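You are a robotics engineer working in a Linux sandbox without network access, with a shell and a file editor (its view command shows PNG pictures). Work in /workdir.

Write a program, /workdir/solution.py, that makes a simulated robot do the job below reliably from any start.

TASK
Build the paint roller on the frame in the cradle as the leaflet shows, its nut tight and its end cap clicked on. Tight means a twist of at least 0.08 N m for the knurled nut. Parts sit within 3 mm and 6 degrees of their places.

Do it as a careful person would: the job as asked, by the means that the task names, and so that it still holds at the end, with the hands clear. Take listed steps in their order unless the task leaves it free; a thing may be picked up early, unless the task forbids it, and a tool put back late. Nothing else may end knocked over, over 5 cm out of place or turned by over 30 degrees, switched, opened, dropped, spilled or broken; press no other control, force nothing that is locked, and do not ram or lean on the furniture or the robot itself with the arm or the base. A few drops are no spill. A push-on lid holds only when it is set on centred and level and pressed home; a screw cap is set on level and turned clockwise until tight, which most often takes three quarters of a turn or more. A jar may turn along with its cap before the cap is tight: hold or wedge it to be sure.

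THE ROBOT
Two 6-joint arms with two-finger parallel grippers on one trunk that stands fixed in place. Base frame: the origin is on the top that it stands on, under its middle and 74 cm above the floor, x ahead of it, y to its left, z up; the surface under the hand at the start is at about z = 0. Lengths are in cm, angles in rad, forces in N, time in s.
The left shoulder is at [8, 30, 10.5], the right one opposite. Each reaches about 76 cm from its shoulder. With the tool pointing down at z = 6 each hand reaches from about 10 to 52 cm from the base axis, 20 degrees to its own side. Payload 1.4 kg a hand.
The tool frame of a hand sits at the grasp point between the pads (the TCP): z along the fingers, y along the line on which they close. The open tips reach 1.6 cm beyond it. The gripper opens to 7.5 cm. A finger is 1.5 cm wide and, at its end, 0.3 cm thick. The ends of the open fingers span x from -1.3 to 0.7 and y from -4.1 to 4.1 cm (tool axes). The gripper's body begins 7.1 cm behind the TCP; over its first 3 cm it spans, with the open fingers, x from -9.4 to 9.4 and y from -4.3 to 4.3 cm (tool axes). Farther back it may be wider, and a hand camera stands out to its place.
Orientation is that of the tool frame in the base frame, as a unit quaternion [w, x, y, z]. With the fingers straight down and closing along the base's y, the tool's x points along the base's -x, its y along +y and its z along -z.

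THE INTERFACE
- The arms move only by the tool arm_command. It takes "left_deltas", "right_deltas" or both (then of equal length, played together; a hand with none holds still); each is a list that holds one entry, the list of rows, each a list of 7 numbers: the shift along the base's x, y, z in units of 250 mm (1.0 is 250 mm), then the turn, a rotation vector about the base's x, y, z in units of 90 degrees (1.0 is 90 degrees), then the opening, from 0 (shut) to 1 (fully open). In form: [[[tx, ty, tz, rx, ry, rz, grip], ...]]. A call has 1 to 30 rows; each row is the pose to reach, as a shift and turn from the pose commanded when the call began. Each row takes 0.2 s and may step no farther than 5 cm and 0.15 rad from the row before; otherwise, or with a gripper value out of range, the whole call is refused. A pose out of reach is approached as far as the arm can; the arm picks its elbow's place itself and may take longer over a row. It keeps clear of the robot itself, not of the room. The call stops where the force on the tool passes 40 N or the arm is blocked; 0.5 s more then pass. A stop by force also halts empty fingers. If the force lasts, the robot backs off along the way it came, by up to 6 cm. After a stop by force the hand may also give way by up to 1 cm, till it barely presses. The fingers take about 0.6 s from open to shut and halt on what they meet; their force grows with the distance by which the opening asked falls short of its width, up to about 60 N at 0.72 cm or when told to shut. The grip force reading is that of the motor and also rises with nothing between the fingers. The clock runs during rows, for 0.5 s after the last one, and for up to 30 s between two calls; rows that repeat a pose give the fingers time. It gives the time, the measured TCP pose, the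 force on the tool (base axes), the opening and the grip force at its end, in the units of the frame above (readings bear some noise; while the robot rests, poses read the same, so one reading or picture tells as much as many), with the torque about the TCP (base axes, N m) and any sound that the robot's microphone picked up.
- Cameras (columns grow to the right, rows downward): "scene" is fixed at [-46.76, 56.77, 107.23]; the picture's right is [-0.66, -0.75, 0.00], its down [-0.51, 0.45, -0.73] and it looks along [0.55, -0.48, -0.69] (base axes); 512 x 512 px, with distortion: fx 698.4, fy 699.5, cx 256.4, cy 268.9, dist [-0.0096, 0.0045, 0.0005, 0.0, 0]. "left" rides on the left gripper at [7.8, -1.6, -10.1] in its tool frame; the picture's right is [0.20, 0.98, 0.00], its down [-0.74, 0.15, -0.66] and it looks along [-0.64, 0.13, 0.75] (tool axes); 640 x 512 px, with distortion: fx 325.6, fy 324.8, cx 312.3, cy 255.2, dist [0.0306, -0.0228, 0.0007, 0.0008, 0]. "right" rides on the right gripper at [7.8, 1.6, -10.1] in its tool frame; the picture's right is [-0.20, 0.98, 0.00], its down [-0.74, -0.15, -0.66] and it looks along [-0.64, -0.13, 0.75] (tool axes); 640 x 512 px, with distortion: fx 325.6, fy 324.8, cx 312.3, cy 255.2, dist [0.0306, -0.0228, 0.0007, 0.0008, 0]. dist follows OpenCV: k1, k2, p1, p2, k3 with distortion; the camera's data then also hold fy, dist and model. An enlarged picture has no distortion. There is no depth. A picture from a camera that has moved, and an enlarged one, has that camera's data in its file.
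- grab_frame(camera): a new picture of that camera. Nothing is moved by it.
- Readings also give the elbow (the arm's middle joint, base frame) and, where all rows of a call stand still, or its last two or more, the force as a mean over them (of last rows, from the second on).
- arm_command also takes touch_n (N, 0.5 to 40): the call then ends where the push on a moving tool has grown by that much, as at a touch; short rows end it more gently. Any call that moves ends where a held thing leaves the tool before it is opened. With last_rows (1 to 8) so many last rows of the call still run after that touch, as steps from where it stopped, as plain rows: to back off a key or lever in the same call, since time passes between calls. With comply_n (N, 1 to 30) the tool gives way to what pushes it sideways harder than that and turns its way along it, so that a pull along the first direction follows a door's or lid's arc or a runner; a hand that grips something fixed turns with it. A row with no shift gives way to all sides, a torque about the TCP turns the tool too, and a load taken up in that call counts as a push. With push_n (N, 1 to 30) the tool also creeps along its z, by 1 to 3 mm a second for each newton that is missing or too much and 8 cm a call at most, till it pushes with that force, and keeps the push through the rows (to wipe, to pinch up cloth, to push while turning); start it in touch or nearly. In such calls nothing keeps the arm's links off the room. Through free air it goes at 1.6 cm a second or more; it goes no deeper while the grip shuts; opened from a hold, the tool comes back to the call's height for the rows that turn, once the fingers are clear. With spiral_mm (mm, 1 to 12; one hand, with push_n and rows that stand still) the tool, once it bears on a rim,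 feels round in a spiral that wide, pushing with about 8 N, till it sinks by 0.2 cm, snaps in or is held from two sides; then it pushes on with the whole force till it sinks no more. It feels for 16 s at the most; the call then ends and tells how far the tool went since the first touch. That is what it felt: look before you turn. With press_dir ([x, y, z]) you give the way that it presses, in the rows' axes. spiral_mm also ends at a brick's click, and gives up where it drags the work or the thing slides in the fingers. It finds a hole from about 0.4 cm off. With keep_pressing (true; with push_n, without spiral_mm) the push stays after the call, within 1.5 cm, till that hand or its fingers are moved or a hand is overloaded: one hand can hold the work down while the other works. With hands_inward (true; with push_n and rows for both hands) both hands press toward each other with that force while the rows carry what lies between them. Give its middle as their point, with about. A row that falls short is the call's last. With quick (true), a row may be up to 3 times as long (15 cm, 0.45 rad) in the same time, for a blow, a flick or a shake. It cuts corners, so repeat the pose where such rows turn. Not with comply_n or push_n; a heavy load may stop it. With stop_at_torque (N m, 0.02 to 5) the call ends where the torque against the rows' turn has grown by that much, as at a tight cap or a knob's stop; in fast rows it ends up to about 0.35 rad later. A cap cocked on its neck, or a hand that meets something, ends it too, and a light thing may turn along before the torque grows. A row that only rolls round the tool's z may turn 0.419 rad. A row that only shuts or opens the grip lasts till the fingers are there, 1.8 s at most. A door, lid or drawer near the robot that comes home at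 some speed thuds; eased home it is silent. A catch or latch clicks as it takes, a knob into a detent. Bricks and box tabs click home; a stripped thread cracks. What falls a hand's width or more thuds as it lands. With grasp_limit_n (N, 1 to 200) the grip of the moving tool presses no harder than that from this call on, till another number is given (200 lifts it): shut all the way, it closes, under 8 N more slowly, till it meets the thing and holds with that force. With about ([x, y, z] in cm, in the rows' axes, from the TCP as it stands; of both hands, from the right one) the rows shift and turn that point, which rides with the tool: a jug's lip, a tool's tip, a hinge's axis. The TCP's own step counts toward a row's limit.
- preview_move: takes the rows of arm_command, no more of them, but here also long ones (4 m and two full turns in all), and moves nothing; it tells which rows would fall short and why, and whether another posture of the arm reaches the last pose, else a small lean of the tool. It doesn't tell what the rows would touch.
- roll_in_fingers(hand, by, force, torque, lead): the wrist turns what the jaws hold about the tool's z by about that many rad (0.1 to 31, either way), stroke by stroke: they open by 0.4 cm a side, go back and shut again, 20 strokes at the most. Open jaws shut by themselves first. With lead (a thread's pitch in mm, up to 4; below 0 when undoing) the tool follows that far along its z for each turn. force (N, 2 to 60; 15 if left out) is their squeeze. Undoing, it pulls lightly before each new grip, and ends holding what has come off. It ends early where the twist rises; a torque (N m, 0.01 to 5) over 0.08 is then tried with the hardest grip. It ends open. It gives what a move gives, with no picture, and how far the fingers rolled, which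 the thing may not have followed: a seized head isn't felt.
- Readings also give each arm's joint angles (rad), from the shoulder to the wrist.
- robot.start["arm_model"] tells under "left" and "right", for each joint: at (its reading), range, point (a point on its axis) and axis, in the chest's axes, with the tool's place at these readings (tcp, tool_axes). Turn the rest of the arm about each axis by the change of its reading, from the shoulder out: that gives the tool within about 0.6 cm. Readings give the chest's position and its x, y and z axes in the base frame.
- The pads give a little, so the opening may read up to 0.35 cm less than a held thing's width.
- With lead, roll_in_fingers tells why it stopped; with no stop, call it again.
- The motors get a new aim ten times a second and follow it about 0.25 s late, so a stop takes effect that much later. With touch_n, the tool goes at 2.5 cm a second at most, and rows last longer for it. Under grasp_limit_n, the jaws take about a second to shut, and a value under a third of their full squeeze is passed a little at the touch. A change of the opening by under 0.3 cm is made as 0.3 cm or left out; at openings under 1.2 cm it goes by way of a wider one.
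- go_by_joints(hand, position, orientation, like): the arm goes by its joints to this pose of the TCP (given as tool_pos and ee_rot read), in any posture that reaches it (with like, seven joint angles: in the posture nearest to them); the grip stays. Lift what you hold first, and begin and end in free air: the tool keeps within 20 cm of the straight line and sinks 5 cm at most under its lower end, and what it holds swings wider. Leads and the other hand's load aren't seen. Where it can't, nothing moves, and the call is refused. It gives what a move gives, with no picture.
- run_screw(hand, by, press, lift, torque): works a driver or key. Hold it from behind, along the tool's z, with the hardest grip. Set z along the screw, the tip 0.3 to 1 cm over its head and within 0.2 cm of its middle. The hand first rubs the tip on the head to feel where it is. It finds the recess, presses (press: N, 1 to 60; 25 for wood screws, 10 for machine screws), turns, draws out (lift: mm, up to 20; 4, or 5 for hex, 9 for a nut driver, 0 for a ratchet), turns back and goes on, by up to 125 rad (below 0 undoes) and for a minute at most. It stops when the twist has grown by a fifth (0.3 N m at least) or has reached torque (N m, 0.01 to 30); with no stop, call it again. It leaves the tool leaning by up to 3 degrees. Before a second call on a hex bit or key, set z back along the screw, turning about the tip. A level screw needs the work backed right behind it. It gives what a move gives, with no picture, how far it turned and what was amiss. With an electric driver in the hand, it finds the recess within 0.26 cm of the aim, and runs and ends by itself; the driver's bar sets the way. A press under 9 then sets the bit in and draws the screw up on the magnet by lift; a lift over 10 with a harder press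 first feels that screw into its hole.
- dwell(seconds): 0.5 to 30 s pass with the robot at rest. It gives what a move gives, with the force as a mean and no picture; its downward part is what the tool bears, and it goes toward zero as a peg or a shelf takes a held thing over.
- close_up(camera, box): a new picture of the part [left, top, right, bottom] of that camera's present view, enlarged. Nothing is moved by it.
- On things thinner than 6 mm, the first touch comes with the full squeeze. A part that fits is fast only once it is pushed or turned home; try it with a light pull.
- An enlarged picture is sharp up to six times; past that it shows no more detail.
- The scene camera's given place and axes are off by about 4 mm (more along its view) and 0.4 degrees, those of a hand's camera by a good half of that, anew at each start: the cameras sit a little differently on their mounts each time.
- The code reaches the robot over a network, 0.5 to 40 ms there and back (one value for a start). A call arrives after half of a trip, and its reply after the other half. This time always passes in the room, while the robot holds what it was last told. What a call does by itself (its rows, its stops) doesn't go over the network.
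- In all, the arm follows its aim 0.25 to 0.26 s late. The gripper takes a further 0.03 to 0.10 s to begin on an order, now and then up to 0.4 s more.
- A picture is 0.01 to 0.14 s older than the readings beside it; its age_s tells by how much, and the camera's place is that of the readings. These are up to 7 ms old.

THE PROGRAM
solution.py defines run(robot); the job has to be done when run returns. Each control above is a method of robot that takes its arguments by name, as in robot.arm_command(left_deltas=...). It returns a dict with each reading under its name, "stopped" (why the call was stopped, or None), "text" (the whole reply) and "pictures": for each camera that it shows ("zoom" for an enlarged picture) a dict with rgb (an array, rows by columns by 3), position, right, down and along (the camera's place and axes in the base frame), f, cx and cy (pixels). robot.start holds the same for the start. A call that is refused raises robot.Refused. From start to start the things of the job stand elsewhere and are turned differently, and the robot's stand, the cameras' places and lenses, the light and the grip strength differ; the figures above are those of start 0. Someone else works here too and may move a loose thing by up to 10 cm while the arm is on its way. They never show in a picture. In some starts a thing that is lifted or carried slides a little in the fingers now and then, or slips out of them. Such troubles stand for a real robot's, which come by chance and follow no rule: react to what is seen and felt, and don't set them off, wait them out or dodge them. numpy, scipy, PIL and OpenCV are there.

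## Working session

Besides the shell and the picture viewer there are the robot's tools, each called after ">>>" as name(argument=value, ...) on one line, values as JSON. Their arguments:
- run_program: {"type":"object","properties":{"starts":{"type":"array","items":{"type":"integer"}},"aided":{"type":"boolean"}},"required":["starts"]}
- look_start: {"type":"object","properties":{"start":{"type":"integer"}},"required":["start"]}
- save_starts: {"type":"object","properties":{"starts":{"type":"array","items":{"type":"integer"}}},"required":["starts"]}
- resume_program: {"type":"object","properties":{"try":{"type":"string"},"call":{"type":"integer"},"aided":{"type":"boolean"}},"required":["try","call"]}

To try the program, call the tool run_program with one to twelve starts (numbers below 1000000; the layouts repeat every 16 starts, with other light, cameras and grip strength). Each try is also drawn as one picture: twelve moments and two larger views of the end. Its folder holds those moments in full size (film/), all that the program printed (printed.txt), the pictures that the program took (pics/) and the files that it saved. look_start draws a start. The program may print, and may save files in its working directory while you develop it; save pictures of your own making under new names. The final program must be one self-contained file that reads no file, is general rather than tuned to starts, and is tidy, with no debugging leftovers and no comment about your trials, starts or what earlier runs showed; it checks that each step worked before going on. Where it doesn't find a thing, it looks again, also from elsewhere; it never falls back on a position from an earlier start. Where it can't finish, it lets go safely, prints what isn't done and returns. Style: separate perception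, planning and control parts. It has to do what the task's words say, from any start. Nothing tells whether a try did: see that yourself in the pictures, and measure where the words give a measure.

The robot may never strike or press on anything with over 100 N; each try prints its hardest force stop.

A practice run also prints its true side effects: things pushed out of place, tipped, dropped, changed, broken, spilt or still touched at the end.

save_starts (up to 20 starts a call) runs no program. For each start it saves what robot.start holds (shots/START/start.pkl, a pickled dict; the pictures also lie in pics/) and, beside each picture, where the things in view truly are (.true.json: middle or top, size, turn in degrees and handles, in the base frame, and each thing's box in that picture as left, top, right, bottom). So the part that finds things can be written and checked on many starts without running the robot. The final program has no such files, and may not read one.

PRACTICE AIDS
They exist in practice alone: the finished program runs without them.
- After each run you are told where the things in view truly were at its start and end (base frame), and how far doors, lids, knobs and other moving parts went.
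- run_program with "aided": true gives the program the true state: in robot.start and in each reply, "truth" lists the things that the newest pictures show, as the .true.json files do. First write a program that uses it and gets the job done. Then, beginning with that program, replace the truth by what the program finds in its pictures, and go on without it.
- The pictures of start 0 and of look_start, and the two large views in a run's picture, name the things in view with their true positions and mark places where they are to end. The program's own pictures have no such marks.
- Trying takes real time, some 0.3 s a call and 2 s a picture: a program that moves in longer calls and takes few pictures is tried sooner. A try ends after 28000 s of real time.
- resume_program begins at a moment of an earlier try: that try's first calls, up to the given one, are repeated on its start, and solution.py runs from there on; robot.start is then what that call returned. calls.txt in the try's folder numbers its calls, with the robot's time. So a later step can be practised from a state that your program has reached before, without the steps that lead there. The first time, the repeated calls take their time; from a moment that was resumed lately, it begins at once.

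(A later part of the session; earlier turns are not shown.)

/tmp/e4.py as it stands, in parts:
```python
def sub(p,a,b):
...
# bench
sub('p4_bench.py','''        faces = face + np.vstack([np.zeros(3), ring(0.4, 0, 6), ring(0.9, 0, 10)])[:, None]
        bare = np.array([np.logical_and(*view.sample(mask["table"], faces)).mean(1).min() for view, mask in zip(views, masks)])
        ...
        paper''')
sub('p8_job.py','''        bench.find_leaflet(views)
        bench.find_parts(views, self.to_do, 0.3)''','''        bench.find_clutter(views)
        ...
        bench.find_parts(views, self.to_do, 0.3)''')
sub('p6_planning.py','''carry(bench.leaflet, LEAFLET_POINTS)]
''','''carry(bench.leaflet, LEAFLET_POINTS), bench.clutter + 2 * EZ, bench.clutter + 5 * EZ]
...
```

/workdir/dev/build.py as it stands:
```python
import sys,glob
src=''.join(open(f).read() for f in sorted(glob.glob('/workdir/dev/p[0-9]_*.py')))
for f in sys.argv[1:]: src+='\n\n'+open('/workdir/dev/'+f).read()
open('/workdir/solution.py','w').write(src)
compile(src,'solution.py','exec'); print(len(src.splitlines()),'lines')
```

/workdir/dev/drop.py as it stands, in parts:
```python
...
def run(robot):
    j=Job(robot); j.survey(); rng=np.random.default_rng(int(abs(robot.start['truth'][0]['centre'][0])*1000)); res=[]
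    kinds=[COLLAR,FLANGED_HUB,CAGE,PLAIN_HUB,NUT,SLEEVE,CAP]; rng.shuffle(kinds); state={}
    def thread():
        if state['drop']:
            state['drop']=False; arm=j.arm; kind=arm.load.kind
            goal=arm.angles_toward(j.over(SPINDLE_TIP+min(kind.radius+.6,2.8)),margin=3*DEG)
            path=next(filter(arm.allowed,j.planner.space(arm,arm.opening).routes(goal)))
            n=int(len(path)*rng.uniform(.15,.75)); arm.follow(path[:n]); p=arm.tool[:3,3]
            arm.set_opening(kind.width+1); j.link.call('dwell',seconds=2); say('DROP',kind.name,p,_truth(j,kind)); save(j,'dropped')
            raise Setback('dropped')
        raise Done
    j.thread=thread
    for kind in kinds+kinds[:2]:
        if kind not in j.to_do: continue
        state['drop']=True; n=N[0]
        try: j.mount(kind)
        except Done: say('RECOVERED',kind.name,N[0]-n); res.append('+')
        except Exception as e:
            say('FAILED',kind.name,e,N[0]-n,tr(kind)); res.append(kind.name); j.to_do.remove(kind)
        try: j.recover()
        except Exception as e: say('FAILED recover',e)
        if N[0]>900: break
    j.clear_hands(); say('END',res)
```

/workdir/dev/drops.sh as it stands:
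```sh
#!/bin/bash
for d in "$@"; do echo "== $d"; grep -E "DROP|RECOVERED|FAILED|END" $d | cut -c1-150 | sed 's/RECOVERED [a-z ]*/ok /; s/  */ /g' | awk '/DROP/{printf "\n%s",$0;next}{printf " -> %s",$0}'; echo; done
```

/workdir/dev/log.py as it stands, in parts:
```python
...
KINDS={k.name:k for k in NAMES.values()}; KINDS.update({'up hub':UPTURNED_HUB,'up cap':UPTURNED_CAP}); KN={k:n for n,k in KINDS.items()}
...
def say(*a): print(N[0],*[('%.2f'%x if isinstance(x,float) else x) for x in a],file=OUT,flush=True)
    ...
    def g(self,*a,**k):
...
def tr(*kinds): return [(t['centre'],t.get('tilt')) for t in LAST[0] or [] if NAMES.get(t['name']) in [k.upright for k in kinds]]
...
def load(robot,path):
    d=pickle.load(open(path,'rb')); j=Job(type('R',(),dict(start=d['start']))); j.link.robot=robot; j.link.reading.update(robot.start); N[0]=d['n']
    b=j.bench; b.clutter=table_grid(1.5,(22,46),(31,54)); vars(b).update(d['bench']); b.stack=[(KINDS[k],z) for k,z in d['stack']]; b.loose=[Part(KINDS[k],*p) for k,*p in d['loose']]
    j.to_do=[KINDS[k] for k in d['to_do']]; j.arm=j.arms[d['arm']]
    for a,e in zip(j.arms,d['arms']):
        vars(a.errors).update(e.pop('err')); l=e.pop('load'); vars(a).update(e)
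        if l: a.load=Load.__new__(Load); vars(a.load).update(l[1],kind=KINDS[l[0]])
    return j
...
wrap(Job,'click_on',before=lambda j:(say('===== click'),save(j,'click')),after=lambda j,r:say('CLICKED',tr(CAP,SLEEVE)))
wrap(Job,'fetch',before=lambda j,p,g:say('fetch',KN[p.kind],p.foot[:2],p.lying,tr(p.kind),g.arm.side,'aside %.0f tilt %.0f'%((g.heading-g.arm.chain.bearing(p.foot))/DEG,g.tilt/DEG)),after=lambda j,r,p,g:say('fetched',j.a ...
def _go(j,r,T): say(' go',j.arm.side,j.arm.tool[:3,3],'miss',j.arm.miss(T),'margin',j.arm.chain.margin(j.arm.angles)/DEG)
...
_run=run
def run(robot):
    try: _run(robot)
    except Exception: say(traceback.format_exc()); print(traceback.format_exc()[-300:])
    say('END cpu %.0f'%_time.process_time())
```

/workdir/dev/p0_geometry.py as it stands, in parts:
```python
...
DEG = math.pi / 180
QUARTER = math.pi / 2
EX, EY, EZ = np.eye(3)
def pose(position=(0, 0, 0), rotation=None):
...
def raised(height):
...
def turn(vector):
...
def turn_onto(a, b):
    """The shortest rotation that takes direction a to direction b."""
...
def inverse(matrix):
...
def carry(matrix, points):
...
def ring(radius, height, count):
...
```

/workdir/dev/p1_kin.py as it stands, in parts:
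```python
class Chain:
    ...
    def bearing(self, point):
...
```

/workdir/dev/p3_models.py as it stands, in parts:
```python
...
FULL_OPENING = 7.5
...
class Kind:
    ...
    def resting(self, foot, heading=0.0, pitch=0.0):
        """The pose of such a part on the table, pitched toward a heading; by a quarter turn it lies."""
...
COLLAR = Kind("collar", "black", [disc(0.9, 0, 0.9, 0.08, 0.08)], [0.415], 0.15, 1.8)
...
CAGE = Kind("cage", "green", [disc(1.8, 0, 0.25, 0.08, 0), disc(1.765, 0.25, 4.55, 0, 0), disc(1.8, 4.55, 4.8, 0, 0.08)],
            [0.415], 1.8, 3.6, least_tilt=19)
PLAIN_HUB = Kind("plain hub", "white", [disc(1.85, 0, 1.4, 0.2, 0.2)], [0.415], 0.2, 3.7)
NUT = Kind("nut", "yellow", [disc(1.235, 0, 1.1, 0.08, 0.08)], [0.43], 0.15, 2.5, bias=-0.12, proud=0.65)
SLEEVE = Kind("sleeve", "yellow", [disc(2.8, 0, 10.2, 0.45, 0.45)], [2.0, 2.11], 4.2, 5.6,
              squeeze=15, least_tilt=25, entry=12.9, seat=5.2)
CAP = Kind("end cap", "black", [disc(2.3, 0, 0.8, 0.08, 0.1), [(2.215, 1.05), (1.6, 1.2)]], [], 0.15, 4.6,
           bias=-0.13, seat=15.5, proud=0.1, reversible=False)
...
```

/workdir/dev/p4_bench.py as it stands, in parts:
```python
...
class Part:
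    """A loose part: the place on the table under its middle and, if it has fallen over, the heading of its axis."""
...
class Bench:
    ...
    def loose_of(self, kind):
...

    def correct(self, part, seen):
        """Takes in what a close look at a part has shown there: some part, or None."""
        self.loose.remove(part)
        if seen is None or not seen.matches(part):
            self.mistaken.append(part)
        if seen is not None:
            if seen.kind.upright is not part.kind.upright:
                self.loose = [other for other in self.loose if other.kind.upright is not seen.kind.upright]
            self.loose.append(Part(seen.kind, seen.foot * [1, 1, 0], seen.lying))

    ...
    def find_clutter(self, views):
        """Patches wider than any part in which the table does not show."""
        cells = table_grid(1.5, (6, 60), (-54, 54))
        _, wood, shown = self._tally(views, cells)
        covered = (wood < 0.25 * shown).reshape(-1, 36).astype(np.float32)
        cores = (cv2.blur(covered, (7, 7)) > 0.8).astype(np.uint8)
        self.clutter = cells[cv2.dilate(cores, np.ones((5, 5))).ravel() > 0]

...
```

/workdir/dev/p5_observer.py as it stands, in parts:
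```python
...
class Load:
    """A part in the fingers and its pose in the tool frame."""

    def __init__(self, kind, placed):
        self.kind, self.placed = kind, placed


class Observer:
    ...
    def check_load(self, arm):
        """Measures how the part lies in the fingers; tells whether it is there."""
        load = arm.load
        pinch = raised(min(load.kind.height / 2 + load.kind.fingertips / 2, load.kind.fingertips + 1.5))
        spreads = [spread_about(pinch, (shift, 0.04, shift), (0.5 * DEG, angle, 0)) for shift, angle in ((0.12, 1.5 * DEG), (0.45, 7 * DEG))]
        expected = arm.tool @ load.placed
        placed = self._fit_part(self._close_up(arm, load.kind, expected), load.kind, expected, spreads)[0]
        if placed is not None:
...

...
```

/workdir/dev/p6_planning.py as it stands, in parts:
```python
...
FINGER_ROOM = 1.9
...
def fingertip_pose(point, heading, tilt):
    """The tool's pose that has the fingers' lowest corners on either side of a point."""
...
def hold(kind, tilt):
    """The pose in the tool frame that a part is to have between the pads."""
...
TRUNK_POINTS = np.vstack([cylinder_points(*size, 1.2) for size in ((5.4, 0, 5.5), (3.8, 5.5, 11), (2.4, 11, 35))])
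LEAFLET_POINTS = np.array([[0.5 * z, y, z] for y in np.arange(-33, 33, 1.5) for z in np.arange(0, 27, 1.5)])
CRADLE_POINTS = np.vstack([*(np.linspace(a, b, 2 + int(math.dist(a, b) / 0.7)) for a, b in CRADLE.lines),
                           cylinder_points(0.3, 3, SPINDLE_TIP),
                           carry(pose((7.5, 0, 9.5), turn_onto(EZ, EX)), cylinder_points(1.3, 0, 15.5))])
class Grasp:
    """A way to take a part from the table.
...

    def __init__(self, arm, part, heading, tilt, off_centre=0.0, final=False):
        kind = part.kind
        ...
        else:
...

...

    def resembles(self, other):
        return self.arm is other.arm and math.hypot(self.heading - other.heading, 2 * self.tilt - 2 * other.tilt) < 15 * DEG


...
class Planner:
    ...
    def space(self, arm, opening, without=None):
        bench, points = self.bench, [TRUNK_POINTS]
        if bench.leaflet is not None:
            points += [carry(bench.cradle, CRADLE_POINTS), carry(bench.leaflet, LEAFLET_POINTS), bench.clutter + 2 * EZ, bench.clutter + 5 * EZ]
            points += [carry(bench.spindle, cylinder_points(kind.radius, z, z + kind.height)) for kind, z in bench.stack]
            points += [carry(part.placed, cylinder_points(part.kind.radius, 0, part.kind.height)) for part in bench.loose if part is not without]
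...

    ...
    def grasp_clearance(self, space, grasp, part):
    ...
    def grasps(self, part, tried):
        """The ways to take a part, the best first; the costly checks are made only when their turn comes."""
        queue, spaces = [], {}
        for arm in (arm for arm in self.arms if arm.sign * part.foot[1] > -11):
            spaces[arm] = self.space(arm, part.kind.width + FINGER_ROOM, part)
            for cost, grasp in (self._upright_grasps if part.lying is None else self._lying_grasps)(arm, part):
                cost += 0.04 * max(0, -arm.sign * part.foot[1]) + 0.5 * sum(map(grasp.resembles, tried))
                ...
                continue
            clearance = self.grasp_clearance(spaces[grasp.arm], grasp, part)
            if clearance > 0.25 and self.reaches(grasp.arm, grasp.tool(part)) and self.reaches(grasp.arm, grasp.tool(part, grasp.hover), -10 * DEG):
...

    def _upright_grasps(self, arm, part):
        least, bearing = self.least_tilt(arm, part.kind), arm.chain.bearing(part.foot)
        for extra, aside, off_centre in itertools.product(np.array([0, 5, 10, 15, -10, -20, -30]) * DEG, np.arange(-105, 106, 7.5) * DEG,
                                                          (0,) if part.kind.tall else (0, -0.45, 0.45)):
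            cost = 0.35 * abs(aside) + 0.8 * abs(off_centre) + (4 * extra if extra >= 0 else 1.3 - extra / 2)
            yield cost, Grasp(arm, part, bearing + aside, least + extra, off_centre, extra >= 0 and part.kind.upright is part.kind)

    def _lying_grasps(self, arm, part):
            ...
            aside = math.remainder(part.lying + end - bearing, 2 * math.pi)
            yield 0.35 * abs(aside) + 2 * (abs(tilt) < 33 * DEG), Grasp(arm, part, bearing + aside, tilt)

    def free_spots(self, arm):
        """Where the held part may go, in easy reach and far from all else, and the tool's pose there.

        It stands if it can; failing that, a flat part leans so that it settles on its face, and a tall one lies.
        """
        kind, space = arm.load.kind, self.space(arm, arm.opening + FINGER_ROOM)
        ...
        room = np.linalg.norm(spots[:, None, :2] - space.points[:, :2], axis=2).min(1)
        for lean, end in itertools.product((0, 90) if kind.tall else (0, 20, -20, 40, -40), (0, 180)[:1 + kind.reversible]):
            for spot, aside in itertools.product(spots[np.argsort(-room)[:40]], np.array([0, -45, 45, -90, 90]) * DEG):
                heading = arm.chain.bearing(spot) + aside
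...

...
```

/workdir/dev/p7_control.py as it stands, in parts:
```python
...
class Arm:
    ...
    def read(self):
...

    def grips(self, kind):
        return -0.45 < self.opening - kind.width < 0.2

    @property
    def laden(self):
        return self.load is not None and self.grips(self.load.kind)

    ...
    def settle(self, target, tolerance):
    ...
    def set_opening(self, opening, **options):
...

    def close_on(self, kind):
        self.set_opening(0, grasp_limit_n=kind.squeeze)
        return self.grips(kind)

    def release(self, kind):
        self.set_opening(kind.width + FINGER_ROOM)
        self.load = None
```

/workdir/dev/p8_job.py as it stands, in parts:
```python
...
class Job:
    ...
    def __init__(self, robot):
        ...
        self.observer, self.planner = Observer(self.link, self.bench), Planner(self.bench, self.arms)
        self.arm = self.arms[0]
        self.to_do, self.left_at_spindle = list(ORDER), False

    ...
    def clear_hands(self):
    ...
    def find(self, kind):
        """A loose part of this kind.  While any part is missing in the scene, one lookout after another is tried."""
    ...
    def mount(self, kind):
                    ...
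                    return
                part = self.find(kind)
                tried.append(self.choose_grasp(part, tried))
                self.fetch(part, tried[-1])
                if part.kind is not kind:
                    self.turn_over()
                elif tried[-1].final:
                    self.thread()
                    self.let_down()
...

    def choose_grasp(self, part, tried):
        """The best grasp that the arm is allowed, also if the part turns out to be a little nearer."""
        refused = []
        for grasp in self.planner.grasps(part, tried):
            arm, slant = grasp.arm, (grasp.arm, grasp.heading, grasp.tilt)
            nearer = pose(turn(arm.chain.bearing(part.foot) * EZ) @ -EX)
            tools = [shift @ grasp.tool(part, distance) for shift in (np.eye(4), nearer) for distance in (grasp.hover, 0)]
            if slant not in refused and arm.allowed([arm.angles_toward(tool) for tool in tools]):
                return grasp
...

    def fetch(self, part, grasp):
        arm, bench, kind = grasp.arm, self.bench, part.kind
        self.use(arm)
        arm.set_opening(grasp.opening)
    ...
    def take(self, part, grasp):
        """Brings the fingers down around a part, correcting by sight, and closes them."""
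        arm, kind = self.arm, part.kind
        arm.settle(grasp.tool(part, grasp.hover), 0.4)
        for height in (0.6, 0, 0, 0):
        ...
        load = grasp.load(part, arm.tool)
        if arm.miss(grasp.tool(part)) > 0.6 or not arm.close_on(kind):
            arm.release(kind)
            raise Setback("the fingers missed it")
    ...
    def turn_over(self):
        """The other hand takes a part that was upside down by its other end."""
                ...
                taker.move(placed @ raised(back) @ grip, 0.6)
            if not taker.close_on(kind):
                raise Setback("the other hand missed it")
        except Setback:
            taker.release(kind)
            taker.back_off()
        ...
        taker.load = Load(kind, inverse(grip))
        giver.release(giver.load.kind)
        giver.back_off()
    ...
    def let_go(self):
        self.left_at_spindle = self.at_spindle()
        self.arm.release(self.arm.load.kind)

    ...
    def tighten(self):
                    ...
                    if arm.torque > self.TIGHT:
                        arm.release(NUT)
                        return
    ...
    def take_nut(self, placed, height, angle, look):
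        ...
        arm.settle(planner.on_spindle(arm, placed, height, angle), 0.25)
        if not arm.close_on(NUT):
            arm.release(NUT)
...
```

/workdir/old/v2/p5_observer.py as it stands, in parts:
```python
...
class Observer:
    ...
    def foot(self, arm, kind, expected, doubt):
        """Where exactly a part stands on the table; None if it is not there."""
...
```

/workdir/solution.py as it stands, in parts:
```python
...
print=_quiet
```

View /tmp/a.png

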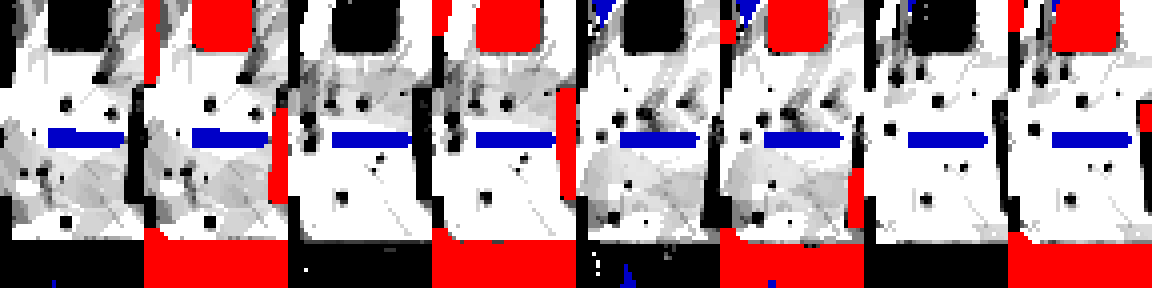

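```bash
cd /workdir && cat > /tmp/e5.py <<'E'
exec(open('/tmp/e4.py').read().split('# bench')[0])
sub('p4_bench.py',"reshape(-1, 36).astype(np.float32)","reshape(-1, len(np.unique(cells[:, 0]))).astype(np.float32)")
sub('p4_bench.py','''    def correct(self''','''    def neighbours(self, part):
        """The loose parts near a part, those that are most in the way first."""
        near = [other for other in self.loose if other is not part and math.dist(other.foot, part.foot) < 7 + other.kind.height / 2]
        return sorted(near, key=lambda other: math.dist(other.foot, part.foot) - other.kind.height / 2)

    def correct(self''')
sub('p5_observer.py','''    """A part in the fingers and its pose in the tool frame."""

    def __init__(self, kind, placed):
        self.kind, self.placed = kind, placed
''','''    """A part in the fingers, held by its sides or by its ends, and its pose in the tool frame."""

    def __init__(self, kind, placed, by_ends=False):
        self.kind, self.placed, self.by_ends = kind, placed, by_ends
        self.width = kind.height if by_ends else kind.width
''')
sub('p5_observer.py','''pinch = raised(min(load.kind.height / 2 + load.kind.fingertips / 2, load.kind.fingertips + 1.5))''','''pinch = pose(min(load.kind.height / 2 + load.kind.fingertips / 2, load.kind.fingertips + 1.5) * EZ, load.placed[:3, :3].T)''')
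s=open('/workdir/dev/p6_planning.py').read()
a=s.index("    def __init__(self, arm, part, heading, tilt, off_centre"); b=s.index("    def resembles(")
s=s[:a]+'''    def __init__(self, arm, part, heading, tilt, off_centre=0.0, final=False, by_ends=False):
        kind = part.kind
        self.arm, self.part, self.heading, self.tilt, self.final, self.by_ends = arm, part, heading, tilt, final, by_ends
        self.opening = (kind.height if by_ends else kind.width) + FINGER_ROOM
        if part.lying is None:
            self.from_foot = inverse(pose(off_centre * EY) @ hold(kind, tilt))
            self.away, self.hover = EZ, kind.height - kind.fingertips + 2
        else:
            behind = 0.45 if by_ends else 1.4 * kind.tall * math.sin(tilt)
            self.from_foot = fingertip_pose(np.array([-behind, 0, max(kind.radius - 1.1, 0.2)]), 0, tilt)
            self.away, self.hover = -self.from_foot[:3, 2], max(kind.height, 2 * kind.radius) + 1.5

    def _heading_at(self, part):
        if part.lying is None:
            return self.heading
        return self.heading + math.remainder(part.lying - self.by_ends * QUARTER - self.heading, math.pi)

    def tool(self, part, distance=0.0):
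        """The tool's pose at the part, or so far back on its way there."""
        return pose(part.foot, turn(self._heading_at(part) * EZ)) @ pose(distance * self.away) @ self.from_foot

    def load(self, part, tool):
        """What the hand holds once it has closed at this pose."""
        heading, pitch = self._heading_at(part) + self.by_ends * QUARTER, 0 if part.lying is None else QUARTER
        placed = inverse(tool) @ part.kind.resting(part.foot, heading, pitch)
        placed = pose(rotation=turn_onto(placed[:3, 2 if self.by_ends else 1], EY)) @ placed
        placed[1, 3] = -self.by_ends * part.kind.height / 2
        return Load(part.kind, placed, self.by_ends)

'''+s[b:]
open('/workdir/dev/p6_planning.py','w').write(s)
sub('p6_planning.py','''        bench, points = self.bench, [TRUNK_POINTS]
        if bench.leaflet is not None:
            points += [carry(bench.cradle, CRADLE_POINTS), carry(bench.leaflet, LEAFLET_POINTS), bench.clutter + 2 * EZ, bench.clutter + 5 * EZ]
''','''        """The room for a hand, leaving out a part that it is to take and the clutter that only seems to be around that."""
        bench, points = self.bench, [TRUNK_POINTS]
        if bench.leaflet is not None:
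            clutter = bench.clutter if without is None else bench.clutter[np.linalg.norm(bench.clutter - without.foot, axis=1) > 7]
            points += [carry(bench.cradle, CRADLE_POINTS), carry(bench.leaflet, LEAFLET_POINTS), clutter + 2 * EZ, clutter + 5 * EZ]
''')
sub('p6_planning.py','''        queue, spaces = [], {}
        for arm in (arm for arm in self.arms if arm.sign * part.foot[1] > -11):
            spaces[arm] = self.space(arm, part.kind.width + FINGER_ROOM, part)
''','''        queue, space = [], functools.cache(lambda arm, opening: self.space(arm, opening, part))
        for arm in (arm for arm in self.arms if arm.sign * part.foot[1] > -11):
''')
sub('p6_planning.py',"self.grasp_clearance(spaces[grasp.arm], grasp, part)","self.grasp_clearance(space(grasp.arm, grasp.opening), grasp, part)")
sub('p6_planning.py','''np.array([0, 5, 10, 15, -10, -20, -30]) * DEG, np.arange(-105, 106, 7.5) * DEG,
                                                          (0,) if part.kind.tall else (0, -0.45, 0.45)):
            cost = 0.35 * abs(aside) + 0.8 * abs(off_centre) + (4 * extra if extra >= 0 else 1.3 - extra / 2)
            yield cost, Grasp(arm, part, bearing + aside, least + extra, off_centre, extra >= 0 and part.kind.upright is part.kind)
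''','''np.array([0, 5, 10, 15, 27, -10, -20, -30]) * DEG, np.arange(-105, 106, 7.5) * DEG,
                                                          (0,) if part.kind.tall else (0, -0.45, 0.45)):
            final = 0 <= extra < 20 * DEG
            cost = 0.35 * abs(aside) + 0.8 * abs(off_centre) + (4 * extra if final else 1.3 + abs(extra) / 2)
            yield cost, Grasp(arm, part, bearing + aside, least + extra, off_centre, final)
''')
sub('p6_planning.py','''            yield 0.35 * abs(aside) + 2 * (abs(tilt) < 33 * DEG), Grasp(arm, part, bearing + aside, tilt)
''','''            yield 0.35 * abs(aside) + 2 * (abs(tilt) < 33 * DEG), Grasp(arm, part, bearing + aside, tilt)
            if part.kind.height + FINGER_ROOM < FULL_OPENING and tilt >= 0:
                aside = math.remainder(aside + QUARTER, 2 * math.pi)
                yield 0.35 * abs(aside) + 1.8 + tilt / 2, Grasp(arm, part, bearing + aside, tilt, by_ends=True)
''')
sub('p6_planning.py','''        It stands if it can; failing that, a flat part leans so that it settles on its face, and a tall one lies.
''','''        It stands if it can; failing that, a flat part leans so that it settles on its face; failing that, it lies.
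''')
sub('p6_planning.py','''        for lean, end in itertools.product((0, 90) if kind.tall else (0, 20, -20, 40, -40), (0, 180)[:1 + kind.reversible]):
''','''        leans = (90,) if arm.load.by_ends else (0, 90) if kind.tall else (0, 20, -20, 40, -40, 90)
        for lean, end in itertools.product(leans, (0, 180)[:1 + kind.reversible]):
''')
sub('p7_control.py','''    def grips(self, kind):
        return -0.45 < self.opening - kind.width < 0.2
''','''    def grips(self, width):
        return -0.45 < self.opening - width < 0.2
''')
sub('p7_control.py',"self.grips(self.load.kind)","self.grips(self.load.width)")
sub('p7_control.py','''    def close_on(self, kind):
        self.set_opening(0, grasp_limit_n=kind.squeeze)
        return self.grips(kind)

    def release(self, kind):
        self.set_opening(kind.width + FINGER_ROOM)
''','''    def close_on(self, width, squeeze):
        self.set_opening(0, grasp_limit_n=squeeze)
        return self.grips(width)

    def release(self, width):
        self.set_opening(width + FINGER_ROOM)
''')
s=open('/workdir/dev/p8_job.py').read()
s=s.replace("release(NUT)","release(NUT.width)").replace("close_on(NUT)","close_on(NUT.width, NUT.squeeze)").replace("taker.close_on(kind)","taker.close_on(kind.width, kind.squeeze)").replace("taker.release(kind)","taker.release(kind.width)")
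s=s.replace("giver.release(giver.load.kind)","giver.release(giver.load.width)").replace("self.arm.release(self.arm.load.kind)","self.arm.release(self.arm.load.width)")
s=s.replace("not arm.close_on(kind):\n            arm.release(kind)","not arm.close_on(load.width, part.kind.squeeze):\n            arm.release(load.width)").replace("        arm, kind = self.arm, part.kind\n        arm.settle(grasp","        arm = self.arm\n        arm.settle(grasp")
open('/workdir/dev/p8_job.py','w').write(s)
sub('p8_job.py','''                part = self.find(kind)
                tried.append(self.choose_grasp(part, tried))
                self.fetch(part, tried[-1])
                if part.kind is not kind:
                    self.turn_over()
                elif tried[-1].final:
''','''                grasp = self.choose_grasp(self.find(kind), tried)
                tried.append(grasp)
                self.fetch(grasp)
                if grasp.part.kind.upright is not grasp.part.kind:
                    self.turn_over()
                elif grasp.part.kind is kind and grasp.final:
''')
sub('p8_job.py','''        """The best grasp that the arm is allowed, also if the part turns out to be a little nearer."""
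        refused = []
        for grasp in self.planner.grasps(part, tried):
            arm, slant = grasp.arm, (grasp.arm, grasp.heading, grasp.tilt)
            nearer = pose(turn(arm.chain.bearing(part.foot) * EZ) @ -EX)
            tools = [shift @ grasp.tool(part, distance) for shift in (np.eye(4), nearer) for distance in (grasp.hover, 0)]
''','''        """The best grasp that the arm is allowed, with a little to spare; failing that, one that clears a neighbour away."""
        refused = []
        for grasp in (grasp for each in [part, *self.bench.neighbours(part)] for grasp in self.planner.grasps(each, tried)):
            arm, slant = grasp.arm, (grasp.arm, grasp.part, grasp.heading, grasp.tilt)
            nearer = pose(turn(arm.chain.bearing(grasp.part.foot) * EZ) @ -EX)
            tools = [shift @ grasp.tool(grasp.part, distance) for shift in (np.eye(4), nearer) for distance in (grasp.hover, 0)]
''')
sub('p8_job.py','''    def fetch(self, part, grasp):
        arm, bench, kind = grasp.arm, self.bench, part.kind
''','''    def fetch(self, grasp):
        arm, bench, part, kind = grasp.arm, self.bench, grasp.part, grasp.part.kind
''')
sub('log.py',"before=lambda j,p,g:say('fetch',KN[p.kind],p.foot[:2],p.lying,tr(p.kind),g.arm.side,'aside %.0f tilt %.0f'%((g.heading-g.arm.chain.bearing(p.foot))/DEG,g.tilt/DEG)),after=lambda j,r,p,g:","before=lambda j,g:say('fetch',KN[g.part.kind],g.part.foot[:2],g.part.lying,tr(g.part.kind),g.arm.side,'aside %.0f tilt %.0f'%((g.heading-g.arm.chain.bearing(g.part.foot))/DEG,g.tilt/DEG),'ENDS'*g.by_ends),after=lambda j,r,g:")
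sub('log.py',"if l: a.load=Load.__new__(Load); vars(a.load).update(l[1],kind=KINDS[l[0]])","if l: a.load=Load(KINDS[l[0]],l[1]['placed'],l[1].get('by_ends',False))")
E
python3 /tmp/e5.py && cat > dev/m21.py <<'E'
# grasps for parts at the cradle's edge (planner only)
import sys; sys.path.insert(0,'/workdir/dev')
from dv import *
os.chdir('/tmp'); exec(compile(''.join(open(f).read() for f in sorted(glob.glob('/workdir/dev/p[0-9]_*.py')))+open('/workdir/dev/log.py').read(),'lib','exec'))
j=load(type('R',(),dict(start={})),'/workdir/runs/031_start24/state_42.pkl'); C=j.bench.cradle
for kind in (COLLAR,NUT,PLAIN_HUB,CAGE,CAP,SLEEVE):
  for lying in (None,0.0,QUARTER):
    if lying is not None and not kind.reversible: continue
    row=[]; t0=time.time()
    for gap in (0.05,1):
      r=kind.radius if lying!=QUARTER else kind.height/2; r0=kind.radius if lying!=0.0 else kind.height/2
      for x,y in ((-3-r0-gap,0),(0,1),(6,1),(14,1),(21,1),(6,-1),(14,-1)):
        p=Part(kind,carry(C,(x,y*(3+r+gap),0)),lying); j.bench.loose=[p]; g=next(j.planner.grasps(p,[]),None)
        row.append('----' if g is None else '%s%3.0f'%('E' if g.by_ends else 'F' if g.final else 'n',g.tilt/DEG))
    print('%-9s %4s'%(kind.name,lying and round(lying,1)),' '.join(row),'%.0fs'%(time.time()-t0),flush=True)
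E
python3 dev/m21.py
```

```text
collar    None n-14 n 43 n 43 n 43 n 43 n 43 n 43 F 16 F 16 F 16 n 43 n 43 F 16 F 16 122s
collar     0.0 ---- E 46 E  0 E 46 E 46 E  0 E 46 ---- E 46 E  0 E 46 E 46 E  0 E 46 3s
collar     1.6 ---- ---- n  0 ---- ---- n  0 ---- ---- n 46 n 46 n 46 n 46 n 46 n 46 3s
nut       None n-14 n 43 n 43 n 43 n 43 n 43 n 43 F 16 n 43 F 16 F 16 n 43 F 16 F 16 112s
nut        0.0 ---- E 46 E  0 E 46 E 46 E  0 E 46 ---- E 46 E  0 E 46 E 46 E  0 E 46 3s
nut        1.6 ---- ---- n  0 ---- ---- n  0 ---- ---- n 46 n 46 n 46 n 46 n 46 n 46 3s
plain hub None F 16 n 43 F 16 n 43 n 43 F 16 n 43 F 16 n 43 F 16 F 16 n 43 F 16 F 16 94s
plain hub  0.0 ---- E 46 E  0 E 46 E  0 E  0 E 46 ---- E 46 E  0 E 46 E 46 E  0 E 46 4s
plain hub  1.6 ---- ---- n  0 ---- ---- n  0 ---- ---- n 46 n 46 n 46 n 46 n 46 n 46 3s
cage      None F 19 n 46 F 19 n 46 n 46 F 19 n 46 F 19 F 19 F 19 F 19 n 46 F 19 F 19 32s
cage       0.0 ---- E 46 E  0 E 46 E  0 E  0 E 46 ---- E 46 E 46 E 46 E 46 E  0 E 46 3s
cage       1.6 ---- n 46 n 46 n 46 n 46 n 46 n 46 ---- n 46 n 46 n 46 n 46 n 46 n 46 1s
end cap   None F 16 n 43 F 16 n 43 n 43 F 16 n 43 F 16 F 16 F 16 n 43 n 43 F 16 n 43 76s
sleeve    None F 35 F 35 F 25 F 25 F 25 F 25 F 25 F 25 F 25 F 25 F 25 F 25 F 25 F 25 13s
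sleeve     0.0 n 15 ---- ---- ---- ---- ---- ---- ---- n-35 ---- ---- ---- ---- ---- 2s
sleeve     1.6 ---- n 46 n 46 n 46 n 46 n 46 n 46 n 46 n-35 n-35 n-35 n-35 n 46 n 46 1s
```

```bash
cd /workdir && python3 - <<'E'
p='dev/drop.py'; s=open(p).read()
s=s.replace("j.to_do.remove(kind)","j.to_do.remove(kind); j.bench.clutter=np.vstack([j.bench.clutter]+[p.foot+ring(p.kind.radius,0,8) for p in j.bench.loose_of(kind)])")
s=s.replace("    j.clear_hands(); say('END',res)","    try: j.clear_hands()\n    except Exception as e: say('FAILED clear',e)\n    say('END',res)")
s=s.replace("def run(robot):","_print=print\ndef print(*a,**k):\n    if 'file' in k: _print(*a,**k)\ndef run(robot):")
s=s.replace("    j.thread=thread","    j.thread=thread; f=j.find\n    def find(kind):\n        if N[0]-state['n']>330: raise RuntimeError('too long')\n        return f(kind)\n    j.find=find").replace("n=N[0]\n        try: j.mount","n=state['n']=N[0]\n        try: j.mount").replace("N[0]>900","N[0]>750")
open(p,'w').write(s)
E
python3 dev/build.py log.py drop.py
```

```text
1958 lines
```

>>> run_program(starts=[1,4,6,15,3,9], aided=true)

```text
start 1: the program ran to its end; ended at 1477 s after 807 calls; force stops 0; side effects: roller cage is still touched; picture: runs/033_start1/film.png
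truly, at the start (base frame, cm): spindle collar middle [8.2, -4.4, 0.5], turned -146.0 degrees; spindle collar middle [39.2, 12.6, 0.5], turned -161.0 degrees; flanged roller hub middle [29.8, 25.8, 0.9], turned -176.0 degrees; roller cage middle [24.9, 9.2, 2.4], turned -161.0 degrees; plain roller hub middle [31.9, 10.6, 0.7], turned 46.0 degrees; roller sleeve middle [16.4, 23.2, 5.1], turned 66.0 degrees; knurled nut middle [35.9, -13.7, 0.6], turned -34.0 degrees; roller end cap middle [10.4, 5.0, 0.6], turned 34.0 degrees; folded teal t-shirt middle [33.7, 42.5, 3.1], turned -89.0 degrees; folded teal t-shirt middle [34.0, 42.9, 1.0], turned -91.0 degrees; roller frame middle [36.2, 1.0, 9.3], turned 0.0 degrees; leaflet middle [65.1, -1.1, 13.3], turned -92.0 degrees
truly, at the end (base frame, cm):

start 4: the program ran to its end; ended at 1466 s after 732 calls; force stops 0; side effects: none; picture: runs/033_start4/film.png
truly, at the start (base frame, cm): spindle collar middle [23.9, 19.8, 0.5], turned -67.0 degrees; spindle collar middle [31.4, -29.5, 0.5], turned 174.0 degrees; flanged roller hub middle [21.5, 8.5, 0.9], turned -33.0 degrees; roller cage middle [44.7, 14.8, 2.4], turned 128.0 degrees; plain roller hub middle [14.6, 2.0, 0.7], turned 83.0 degrees; roller sleeve middle [30.3, 10.9, 5.1], turned 38.0 degrees; knurled nut middle [24.9, -15.8, 0.6], turned 168.0 degrees; roller end cap middle [19.5, -28.0, 0.6], turned -55.0 degrees; folded teal t-shirt middle [33.7, 42.5, 3.1], turned -89.0 degrees; folded teal t-shirt middle [34.0, 42.9, 1.0], turned -91.0 degrees; roller frame middle [36.2, 1.0, 9.3], turned 0.0 degrees; leaflet middle [63.6, -11.7, 13.3], turned -95.0 degrees
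truly, at the end (base frame, cm): spindle collar middle [25.6, 6.3, 0.5], turned -125.0 degrees; spindle collar middle [34.1, -24.0, 0.5], turned -174.0 degrees; flanged roller hub middle [40.0, 12.3, 0.9], turned 25.0 degrees; roller cage middle [35.8, 24.4, 2.4], turned 74.0 degrees; roller sleeve middle [29.9, 12.5, 5.1], turned 23.0 degrees; knurled nut middle [26.3, -17.8, 0.6], turned 147.0 degrees; folded teal t-shirt middle [33.0, 42.1, 3.1], turned -83.0 degrees; folded teal t-shirt middle [33.5, 44.7, 1.0], turned -90.0 degrees; roller frame middle [36.2, 1.0, 9.3], turned 0.0 degrees

start 6: the program ran to its end; ended at 1182 s after 706 calls; force stops 0; side effects: none; picture: runs/033_start6/film.png
truly, at the start (base frame, cm): spindle collar middle [45.5, 18.4, 0.5], turned 112.0 degrees; spindle collar middle [35.2, -8.8, 0.5], turned -16.0 degrees; flanged roller hub middle [32.1, 15.5, 0.9], turned -28.0 degrees; roller cage middle [25.6, 26.0, 2.4], turned 91.0 degrees; plain roller hub middle [28.1, -20.6, 0.7], turned -114.0 degrees; roller sleeve middle [16.6, 23.8, 5.1], turned -37.0 degrees; knurled nut middle [41.8, -8.9, 0.6], turned -172.0 degrees; roller end cap middle [14.9, 5.2, 0.6], turned -66.0 degrees; folded teal t-shirt middle [33.7, 42.5, 3.1], turned -89.0 degrees; folded teal t-shirt middle [34.0, 42.9, 1.0], turned -91.0 degrees; roller frame middle [36.2, 1.0, 9.3], turned 0.0 degrees; leaflet middle [64.1, -4.1, 13.3], turned -85.0 degrees
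truly, at the end (base frame, cm): spindle collar middle [25.6, 12.8, 0.5], turned 71.0 degrees; spindle collar middle [29.3, -18.2, 0.5], turned 13.0 degrees; flanged roller hub middle [29.6, -9.5, 0.9], turned -131.0 degrees; roller cage middle [39.4, 16.7, 2.4], turned -25.0 degrees; plain roller hub middle [25.5, -19.3, 0.7], turned -124.0 degrees; roller sleeve middle [25.4, 24.4, 5.1], turned -95.0 degrees; knurled nut middle [39.6, -11.4, 0.6], turned -142.0 degrees; roller end cap middle [40.1, -23.8, 0.6], turned -130.0 degrees; folded teal t-shirt middle [33.7, 42.5, 3.1], turned -89.0 degrees; folded teal t-shirt middle [34.0, 42.9, 1.0], turned -91.0 degrees; roller frame middle [36.2, 1.0, 9.3], turned 0.0 degrees

start 15: the program ran to its end; ended at 1180 s after 681 calls; force stops 0; side effects: none; picture: runs/033_start15/film.png
truly, at the start (base frame, cm): spindle collar middle [33.1, -17.0, 0.5], turned 61.0 degrees; spindle collar middle [20.3, 14.0, 0.5], turned -95.0 degrees; flanged roller hub middle [38.3, 22.5, 0.9], turned 51.0 degrees; roller cage middle [32.7, -8.0, 2.4], turned 141.0 degrees; plain roller hub middle [39.4, -6.8, 0.7], turned 130.0 degrees; roller sleeve middle [40.8, 11.6, 5.1], turned 38.0 degrees; knurled nut middle [26.8, -15.6, 0.6], turned -161.0 degrees; roller end cap middle [8.4, -12.5, 0.6], turned 110.0 degrees; folded teal t-shirt middle [33.7, 42.5, 3.1], turned -89.0 degrees; folded teal t-shirt middle [34.0, 42.9, 1.0], turned -91.0 degrees; roller frame middle [36.2, 1.0, 9.3], turned 0.0 degrees; leaflet middle [65.8, -0.9, 13.3], turned -90.0 degrees
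truly, at the end (base frame, cm):

start 3: the program ran to its end; ended at 856 s after 548 calls; force stops 0; side effects: none; picture: runs/033_start3/film.png
truly, at the start (base frame, cm): spindle collar middle [17.2, -17.7, 0.5], turned -145.0 degrees; spindle collar middle [35.8, -27.3, 0.5], turned 156.0 degrees; flanged roller hub middle [34.6, 12.5, 0.9], turned 170.0 degrees; roller cage middle [26.7, 10.8, 2.4], turned 108.0 degrees; plain roller hub middle [13.4, -7.9, 0.7], turned 57.0 degrees; roller sleeve middle [14.6, 11.2, 5.1], turned -55.0 degrees; knurled nut middle [43.1, -6.7, 0.6], turned -145.0 degrees; roller end cap middle [33.0, -17.1, 0.6], turned -171.0 degrees; folded teal t-shirt middle [33.7, 42.5, 3.1], turned -89.0 degrees; folded teal t-shirt middle [34.0, 42.9, 1.0], turned -91.0 degrees; roller frame middle [36.2, 1.0, 9.3], turned 0.0 degrees; leaflet middle [61.8, -4.5, 13.3], turned -85.0 degrees
truly, at the end (base frame, cm): spindle collar middle [30.2, -7.0, 0.5], turned 87.0 degrees; spindle collar middle [25.4, -23.7, 0.5], turned 160.0 degrees; flanged roller hub middle [37.9, 24.8, 0.9], turned -179.0 degrees; roller cage middle [27.2, 14.4, 2.4], turned 71.0 degrees; plain roller hub middle [25.6, 24.3, 0.7], turned 100.0 degrees; roller sleeve middle [39.1, 12.3, 5.1], turned 7.0 degrees; knurled nut middle [29.4, -13.7, 0.6], turned -167.0 degrees; roller end cap middle [39.3, -21.7, 0.6], turned 164.0 degrees; folded teal t-shirt middle [33.7, 42.5, 3.1], turned -89.0 degrees; folded teal t-shirt middle [34.0, 42.9, 1.0], turned -91.0 degrees; roller frame middle [36.2, 1.0, 9.3], turned 0.0 degrees

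start 9: the program ran to its end; ended at 1328 s after 756 calls; force stops 0; side effects: none; picture: runs/033_start9/film.png
truly, at the start (base frame, cm): spindle collar middle [18.4, -1.5, 0.5], turned -121.0 degrees; spindle collar middle [39.4, -7.1, 0.5], turned 90.0 degrees; flanged roller hub middle [36.4, 18.2, 0.9], turned 93.0 degrees; roller cage middle [15.4, 9.5, 2.4], turned -89.0 degrees; plain roller hub middle [24.6, 15.1, 0.7], turned 35.0 degrees; roller sleeve middle [27.9, 25.7, 5.1], turned 65.0 degrees; knurled nut middle [36.7, -15.9, 0.6], turned 46.0 degrees; roller end cap middle [9.0, -5.5, 0.6], turned -175.0 degrees; folded teal t-shirt middle [33.7, 42.5, 3.1], turned -89.0 degrees; folded teal t-shirt middle [34.0, 42.9, 1.0], turned -91.0 degrees; roller frame middle [36.2, 1.0, 9.3], turned 0.0 degrees; leaflet middle [63.8, 1.1, 13.3], turned -89.0 degrees
truly, at the end (base frame, cm): spindle collar middle [18.4, -1.5, 0.5], turned -121.0 degrees; spindle collar middle [28.8, -12.6, 0.5], turned -155.0 degrees; flanged roller hub middle [40.9, 19.8, 0.9], turned 89.0 degrees; roller cage middle [31.1, 9.6, 2.4], turned 16.0 degrees; plain roller hub middle [39.5, -10.3, 0.7], turned -19.0 degrees; roller sleeve middle [25.3, 21.6, 5.1], turned -133.0 degrees; knurled nut middle [39.4, -20.3, 0.6], turned 22.0 degrees; roller end cap middle [25.5, -24.7, 0.6], turned 179.0 degrees; folded teal t-shirt middle [33.7, 42.5, 3.1], turned -89.0 degrees; folded teal t-shirt middle [34.0, 42.9, 1.0], turned -91.0 degrees; roller frame middle [36.3, 1.0, 9.3], turned 0.0 degrees
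```

```bash
cd /workdir && dev/drops.sh runs/033_*/out.txt | sed 's/\[[ 0-9.-]*\] \[(/[(/' | cut -c1-170; grep -c "force on the tool" runs/033_*/out.txt
```

```text
== runs/033_start1/out.txt

63 DROP nut [([35.2, -13.2, 0.6], 0)] -> 89 ok 49
121 DROP cage [([26.8, 11.2, 1.8], 90)] -> 132 fetch cage [26.34 12.34] 1.22 [([26.8, 11.2, 1.8], 90)] left aside 21 tilt 30 ENDS -> 195 ok 98
223 DROP plain hub [([32.1, 10.5, 3.7], 1)] -> 242 ok 40
280 DROP sleeve [([19.2, 18.2, 5.1], 0)] -> 305 ok 56
334 DROP collar [([8.2, -4.4, 0.5], 0), ([31.4, 11.7, 0.5], 0)] -> 353 ok 40
395 DROP end cap [([14.0, -2.6, 0.6], 0)] -> 434 ok 72
462 DROP flanged hub [([34.6, 13.3, 0.9], 0)] -> 646 FAILED flanged hub could not mount the flanged hub 205 [([34.6, 13.3, 0.9], 0)]
670 DROP nut [([24.1, -17.7, 0.6], 180)] -> 687 ok 40
717 DROP cage [([40.6, 22.9, 2.4], 180)] -> 722 fetch cage [48.65 15.85] 0.52 [([40.6, 22.9, 2.4], 180)] left aside -42 tilt 30 ENDS -> 795 FAILED cage could not mount th
== runs/033_start15/out.txt

63 DROP cage [([29.2, -12.9, 1.8], 90)] -> 68 fetch cage [ 28.38 -12.49] 2.27 [([29.2, -12.9, 1.8], 90)] right aside 2 tilt 0 ENDS -> 189 ok 149
218 DROP nut [([26.7, -15.6, 0.6], 0)] -> 236 ok 40
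266 DROP sleeve [([40.8, 11.6, 5.1], 0)] -> 285 ok 42
316 DROP end cap [([8.4, -12.5, 0.6], 0)] -> 370 ok 77
399 DROP flanged hub [([38.3, 22.5, 0.9], 0)] -> 457 ok 79
485 DROP plain hub [([40.5, -6.8, 0.7], 0)] -> 528 ok 64
556 DROP collar [([33.1, -17.0, 0.5], 0), ([20.3, 14.0, 0.5], 0)] -> 575 ok 40
605 DROP cage [([40.5, -24.5, 4.3], 179)] -> 625 ok 43
654 DROP nut [([26.7, -15.6, 0.6], 0)] -> 672 ok 40 -> 681 END ['+', '+', '+', '+', '+', '+', '+', '+', '+']
== runs/033_start3/out.txt

64 DROP flanged hub [([34.5, 11.8, 0.9], 0)] -> 82 ok 42
117 DROP collar [([14.9, -22.0, 0.5], 180), ([35.8, -27.3, 0.5], 0)] -> 135 ok 46
164 DROP cage [([38.9, 13.0, 1.8], 90)] -> 210 ok 68
240 DROP plain hub [([17.1, -4.1, 0.7], 0)] -> 259 ok 42
291 DROP sleeve [([14.7, 10.1, 5.1], 0)] -> 311 ok 44
343 DROP end cap [([31.6, -14.2, 0.6], 0)] -> 362 ok 42
391 DROP nut [([41.5, -5.3, 0.6], 0)] -> 436 ok 67
464 DROP flanged hub [([36.2, 18.3, 0.9], 0)] -> 481 ok 38
520 DROP collar [([30.2, -7.0, 0.5], 0), ([25.2, -23.9, 0.5], 0)] -> 539 ok 50 -> 548 END ['+', '+', '+', '+', '+', '+', '+', '+', '+']
== runs/033_start4/out.txt

76 DROP end cap [([27.3, -29.5, 0.6], 0)] -> 94 ok 54
124 DROP cage [([25.4, 7.9, 2.0], 95)] -> 184 ok 83
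212 DROP flanged hub [([20.9, 8.7, 0.9], 0)] -> 232 ok 41
262 DROP sleeve [([30.5, 11.1, 5.1], 0)] -> 280 ok 41
309 DROP nut [([24.9, -15.8, 0.6], 0)] -> 334 ok 47
364 DROP plain hub [([14.6, 2.0, 0.7], 0)] -> 382 ok 41
412 DROP collar [([23.9, 19.8, 0.5], 0), ([31.4, -29.5, 0.5], 0)] -> 430 ok 40
459 DROP end cap [([40.1, -15.8, 0.6], 0)] -> 648 ok 211
677 DROP cage [([49.9, 23.7, 1.8], 90)] -> 722 ok 66 -> 732 END ['+', '+', '+', '+', '+', '+', '+', '+', '+']
== runs/033_start6/out.txt

62 DROP flanged hub [([31.1, 13.3, 0.9], 0)] -> 83 ok 43
112 DROP cage [([28.8, 17.9, 1.8], 90)] -> 118 fetch cage [29.45 17.57] 1.22 [([28.8, 17.9, 1.8], 90)] left aside 8 tilt 0 ENDS -> 231 ok 140
263 DROP end cap [([15.5, 4.6, 0.6], 0)] -> 283 ok 44
313 DROP plain hub [([28.4, -20.5, 0.7], 0)] -> 333 ok 42
373 DROP sleeve [([20.6, 15.7, 5.1], 0)] -> 396 ok 56
426 DROP collar [([45.5, 18.4, 0.5], 0), ([29.3, -18.2, 0.5], 0)] -> 444 ok 39
473 DROP nut [([41.9, -8.7, 0.6], 0)] -> 490 ok 38
519 DROP flanged hub [([32.9, 22.0, 0.9], 180)] -> 594 ok 97
626 DROP cage [([45.4, 23.8, 1.8], 90)] -> 696 ok 95 -> 706 END ['+', '+', '+', '+', '+', '+', '+', '+', '+']
== runs/033_start9/out.txt

66 DROP plain hub [([24.8, 15.0, 0.7], 0)] -> 86 ok 43
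125 DROP end cap [([8.7, -4.6, 0.6], 180)] -> 289 ok 195
320 DROP cage [([6.9, 13.1, 1.8], 90)] -> 452 ok 155
482 DROP nut [([36.6, -15.8, 0.6], 0)] -> 500 ok 41
530 DROP flanged hub [([36.6, 17.9, 0.9], 0)] -> 557 ok 49
586 DROP sleeve [([31.3, 26.1, 2.8], 90)] -> 643 ok 79
673 DROP collar [([18.4, -1.5, 0.5], 0), ([34.9, -14.2, 0.5], 0)] -> 690 ok 39
721 DROP plain hub [([25.1, 6.2, 0.7], 0)] -> 746 ok 48 -> 756 END ['+', '+', '+', '+', '+', '+', '+', '+']
runs/033_start1/out.txt:0
runs/033_start15/out.txt:0
runs/033_start3/out.txt:0
runs/033_start4/out.txt:0
runs/033_start6/out.txt:0
runs/033_start9/out.txt:0
```

```bash
cd /workdir; mkdir -p old/v5; cp dev/p*.py dev/log.py old/v5/; cat > dev/ev.sh <<'E'
#!/bin/bash
# ev.sh RUN FROM TO [N]
awk -v a=$2 -v b=$3 '$1>=a && $1<=b' /workdir/runs/$1/out.txt | grep " fetch \|!!\|missing\|SETDOWN\|STOP\|SHORT\|HEARD" | sed 's/\[(.*)\]//; s/  */ /g' | cut -c1-${5:-110} | awk '{k=$2$3$4; if(k!=p) print; p=k}' | head -${4:-20}
E
chmod +x dev/ev.sh; dev/ev.sh 033_start1 462 646 14; echo; dev/ev.sh 033_start1 717 807 14; echo; dev/ev.sh 033_start4 459 648 12; python3 dev/tl.py 033_start4 2>&1 | grep -i shirt | head
```

```text
467 fetch flanged hub [33.97 14.45] None left aside -90 tilt 6 
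473 !! fetch it is not as it seemed to be
478 missing ['flanged hub'] pla(26.1,16.2) sle(34.0,19.8) end(29.9,11.9) col(39.9,12.2) nut(26.3,-19.9) col(7.
485 fetch flanged hub [33.92 14.38] None left aside -105 tilt -4 
490 missing ['flanged hub'] col(39.8,12.2) col(7.7,-3.3) cag(40.2,24.2) pla(26.1,16.1) nut(26.2,-19.9) sle(34.
490 !! fetch it has been moved
495 missing ['flanged hub'] pla(26.1,16.2) sle(34.0,19.9) end(29.9,11.9) col(39.9,12.2) nut(26.2,-19.9) col(7.
502 fetch flanged hub [33.89 14.38] None left aside -30 tilt 6 
517 !! fetch the fingers missed it
522 fetch flanged hub [33.87 14.54] None left aside -90 tilt 6 
527 missing ['flanged hub'] col(39.9,12.2) col(7.7,-3.3) cag(40.2,24.2) pla(26.1,16.2) nut(26.2,-19.9) sle(34.
527 !! fetch it has been moved
532 missing ['flanged hub'] col(39.9,12.2) pla(26.1,16.2) sle(33.9,19.9) end(29.9,11.8) nut(26.2,-19.9) col(7.
539 fetch flanged hub [33.89 14.37] None left aside -105 tilt -4 

722 fetch cage [48.65 15.85] 0.52 left aside -42 tilt 30 ENDS
735 SETDOWN
741 !! go there is no free way
741 !! set_down there is no free way
741 !! recover there is no free way
741 SETDOWN
747 !! go there is no free way
747 !! set_down there is no free way
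747 !! recover there is no free way
747 SETDOWN
753 !! go there is no free way
753 !! set_down there is no free way
753 !! recover there is no free way
753 SETDOWN

463 missing ['end cap'] col(25.7,5.9) fla(39.9,11.8) cag(40.5,22.1) sle(29.9,11.8) nut(26.4,-18.1) col(34.0,-2
473 fetch end cap [33.97 -6.2 ] None right aside 38 tilt 31 
484 !! fetch it has gone from under the hand
489 fetch end cap [33.95 -6.27] None right aside 7 tilt 43 
496 !! fetch it has gone from under the hand
501 fetch end cap [34.05 -6.18] None left aside -23 tilt 16 
507 !! fetch it is not as it seemed to be
513 fetch up cap [33.95 -5.91] None right aside 38 tilt 43 
519 !! fetch it is not as it seemed to be
523 missing ['end cap'] col(25.7,5.9) fla(39.9,11.8) cag(40.5,22.1) sle(29.9,11.8) nut(26.4,-18.2) col(34.1,-2
537 fetch end cap [33.96 -6.25] None right aside 45 tilt 31 
545 !! fetch it has gone from under the hand
/033_start4 roller end cap 43-53 [ 19.5 -28. ]->[ 25.4 -29.2] tilt 0 | roller end cap 53-57 [ 25.4 -29.2]->[ 27.3 -29.6] tilt 0 | roller end cap 94-98 [ 27.4 -29.6]->[ 40.4 -16. ] tilt 1 | folded teal t-shirt1 163-184 [33.7 42.5]->[33.1 41.7] tilt 0 | folded teal t-shirt0 163-184 [34.  42.9]->[33.8 44.1] tilt 0 | flanged roller hub 188-672 [20.9  8.7]->[40.  12.3] tilt 0 | plain roller hub 188-672 [14.6  2. ]->[32.1 -9.8] tilt 0 | roller sleeve 188-672 [30.5 11.1]->[29.9 12.5] tilt 0 | knurled nut 188-672 [ 24.9 -15.8]->[ 26.3 -17.8] tilt 0 | folded teal t-shirt0 700-706 [33.8 44.1]->[33.5 44.7] tilt 0
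```

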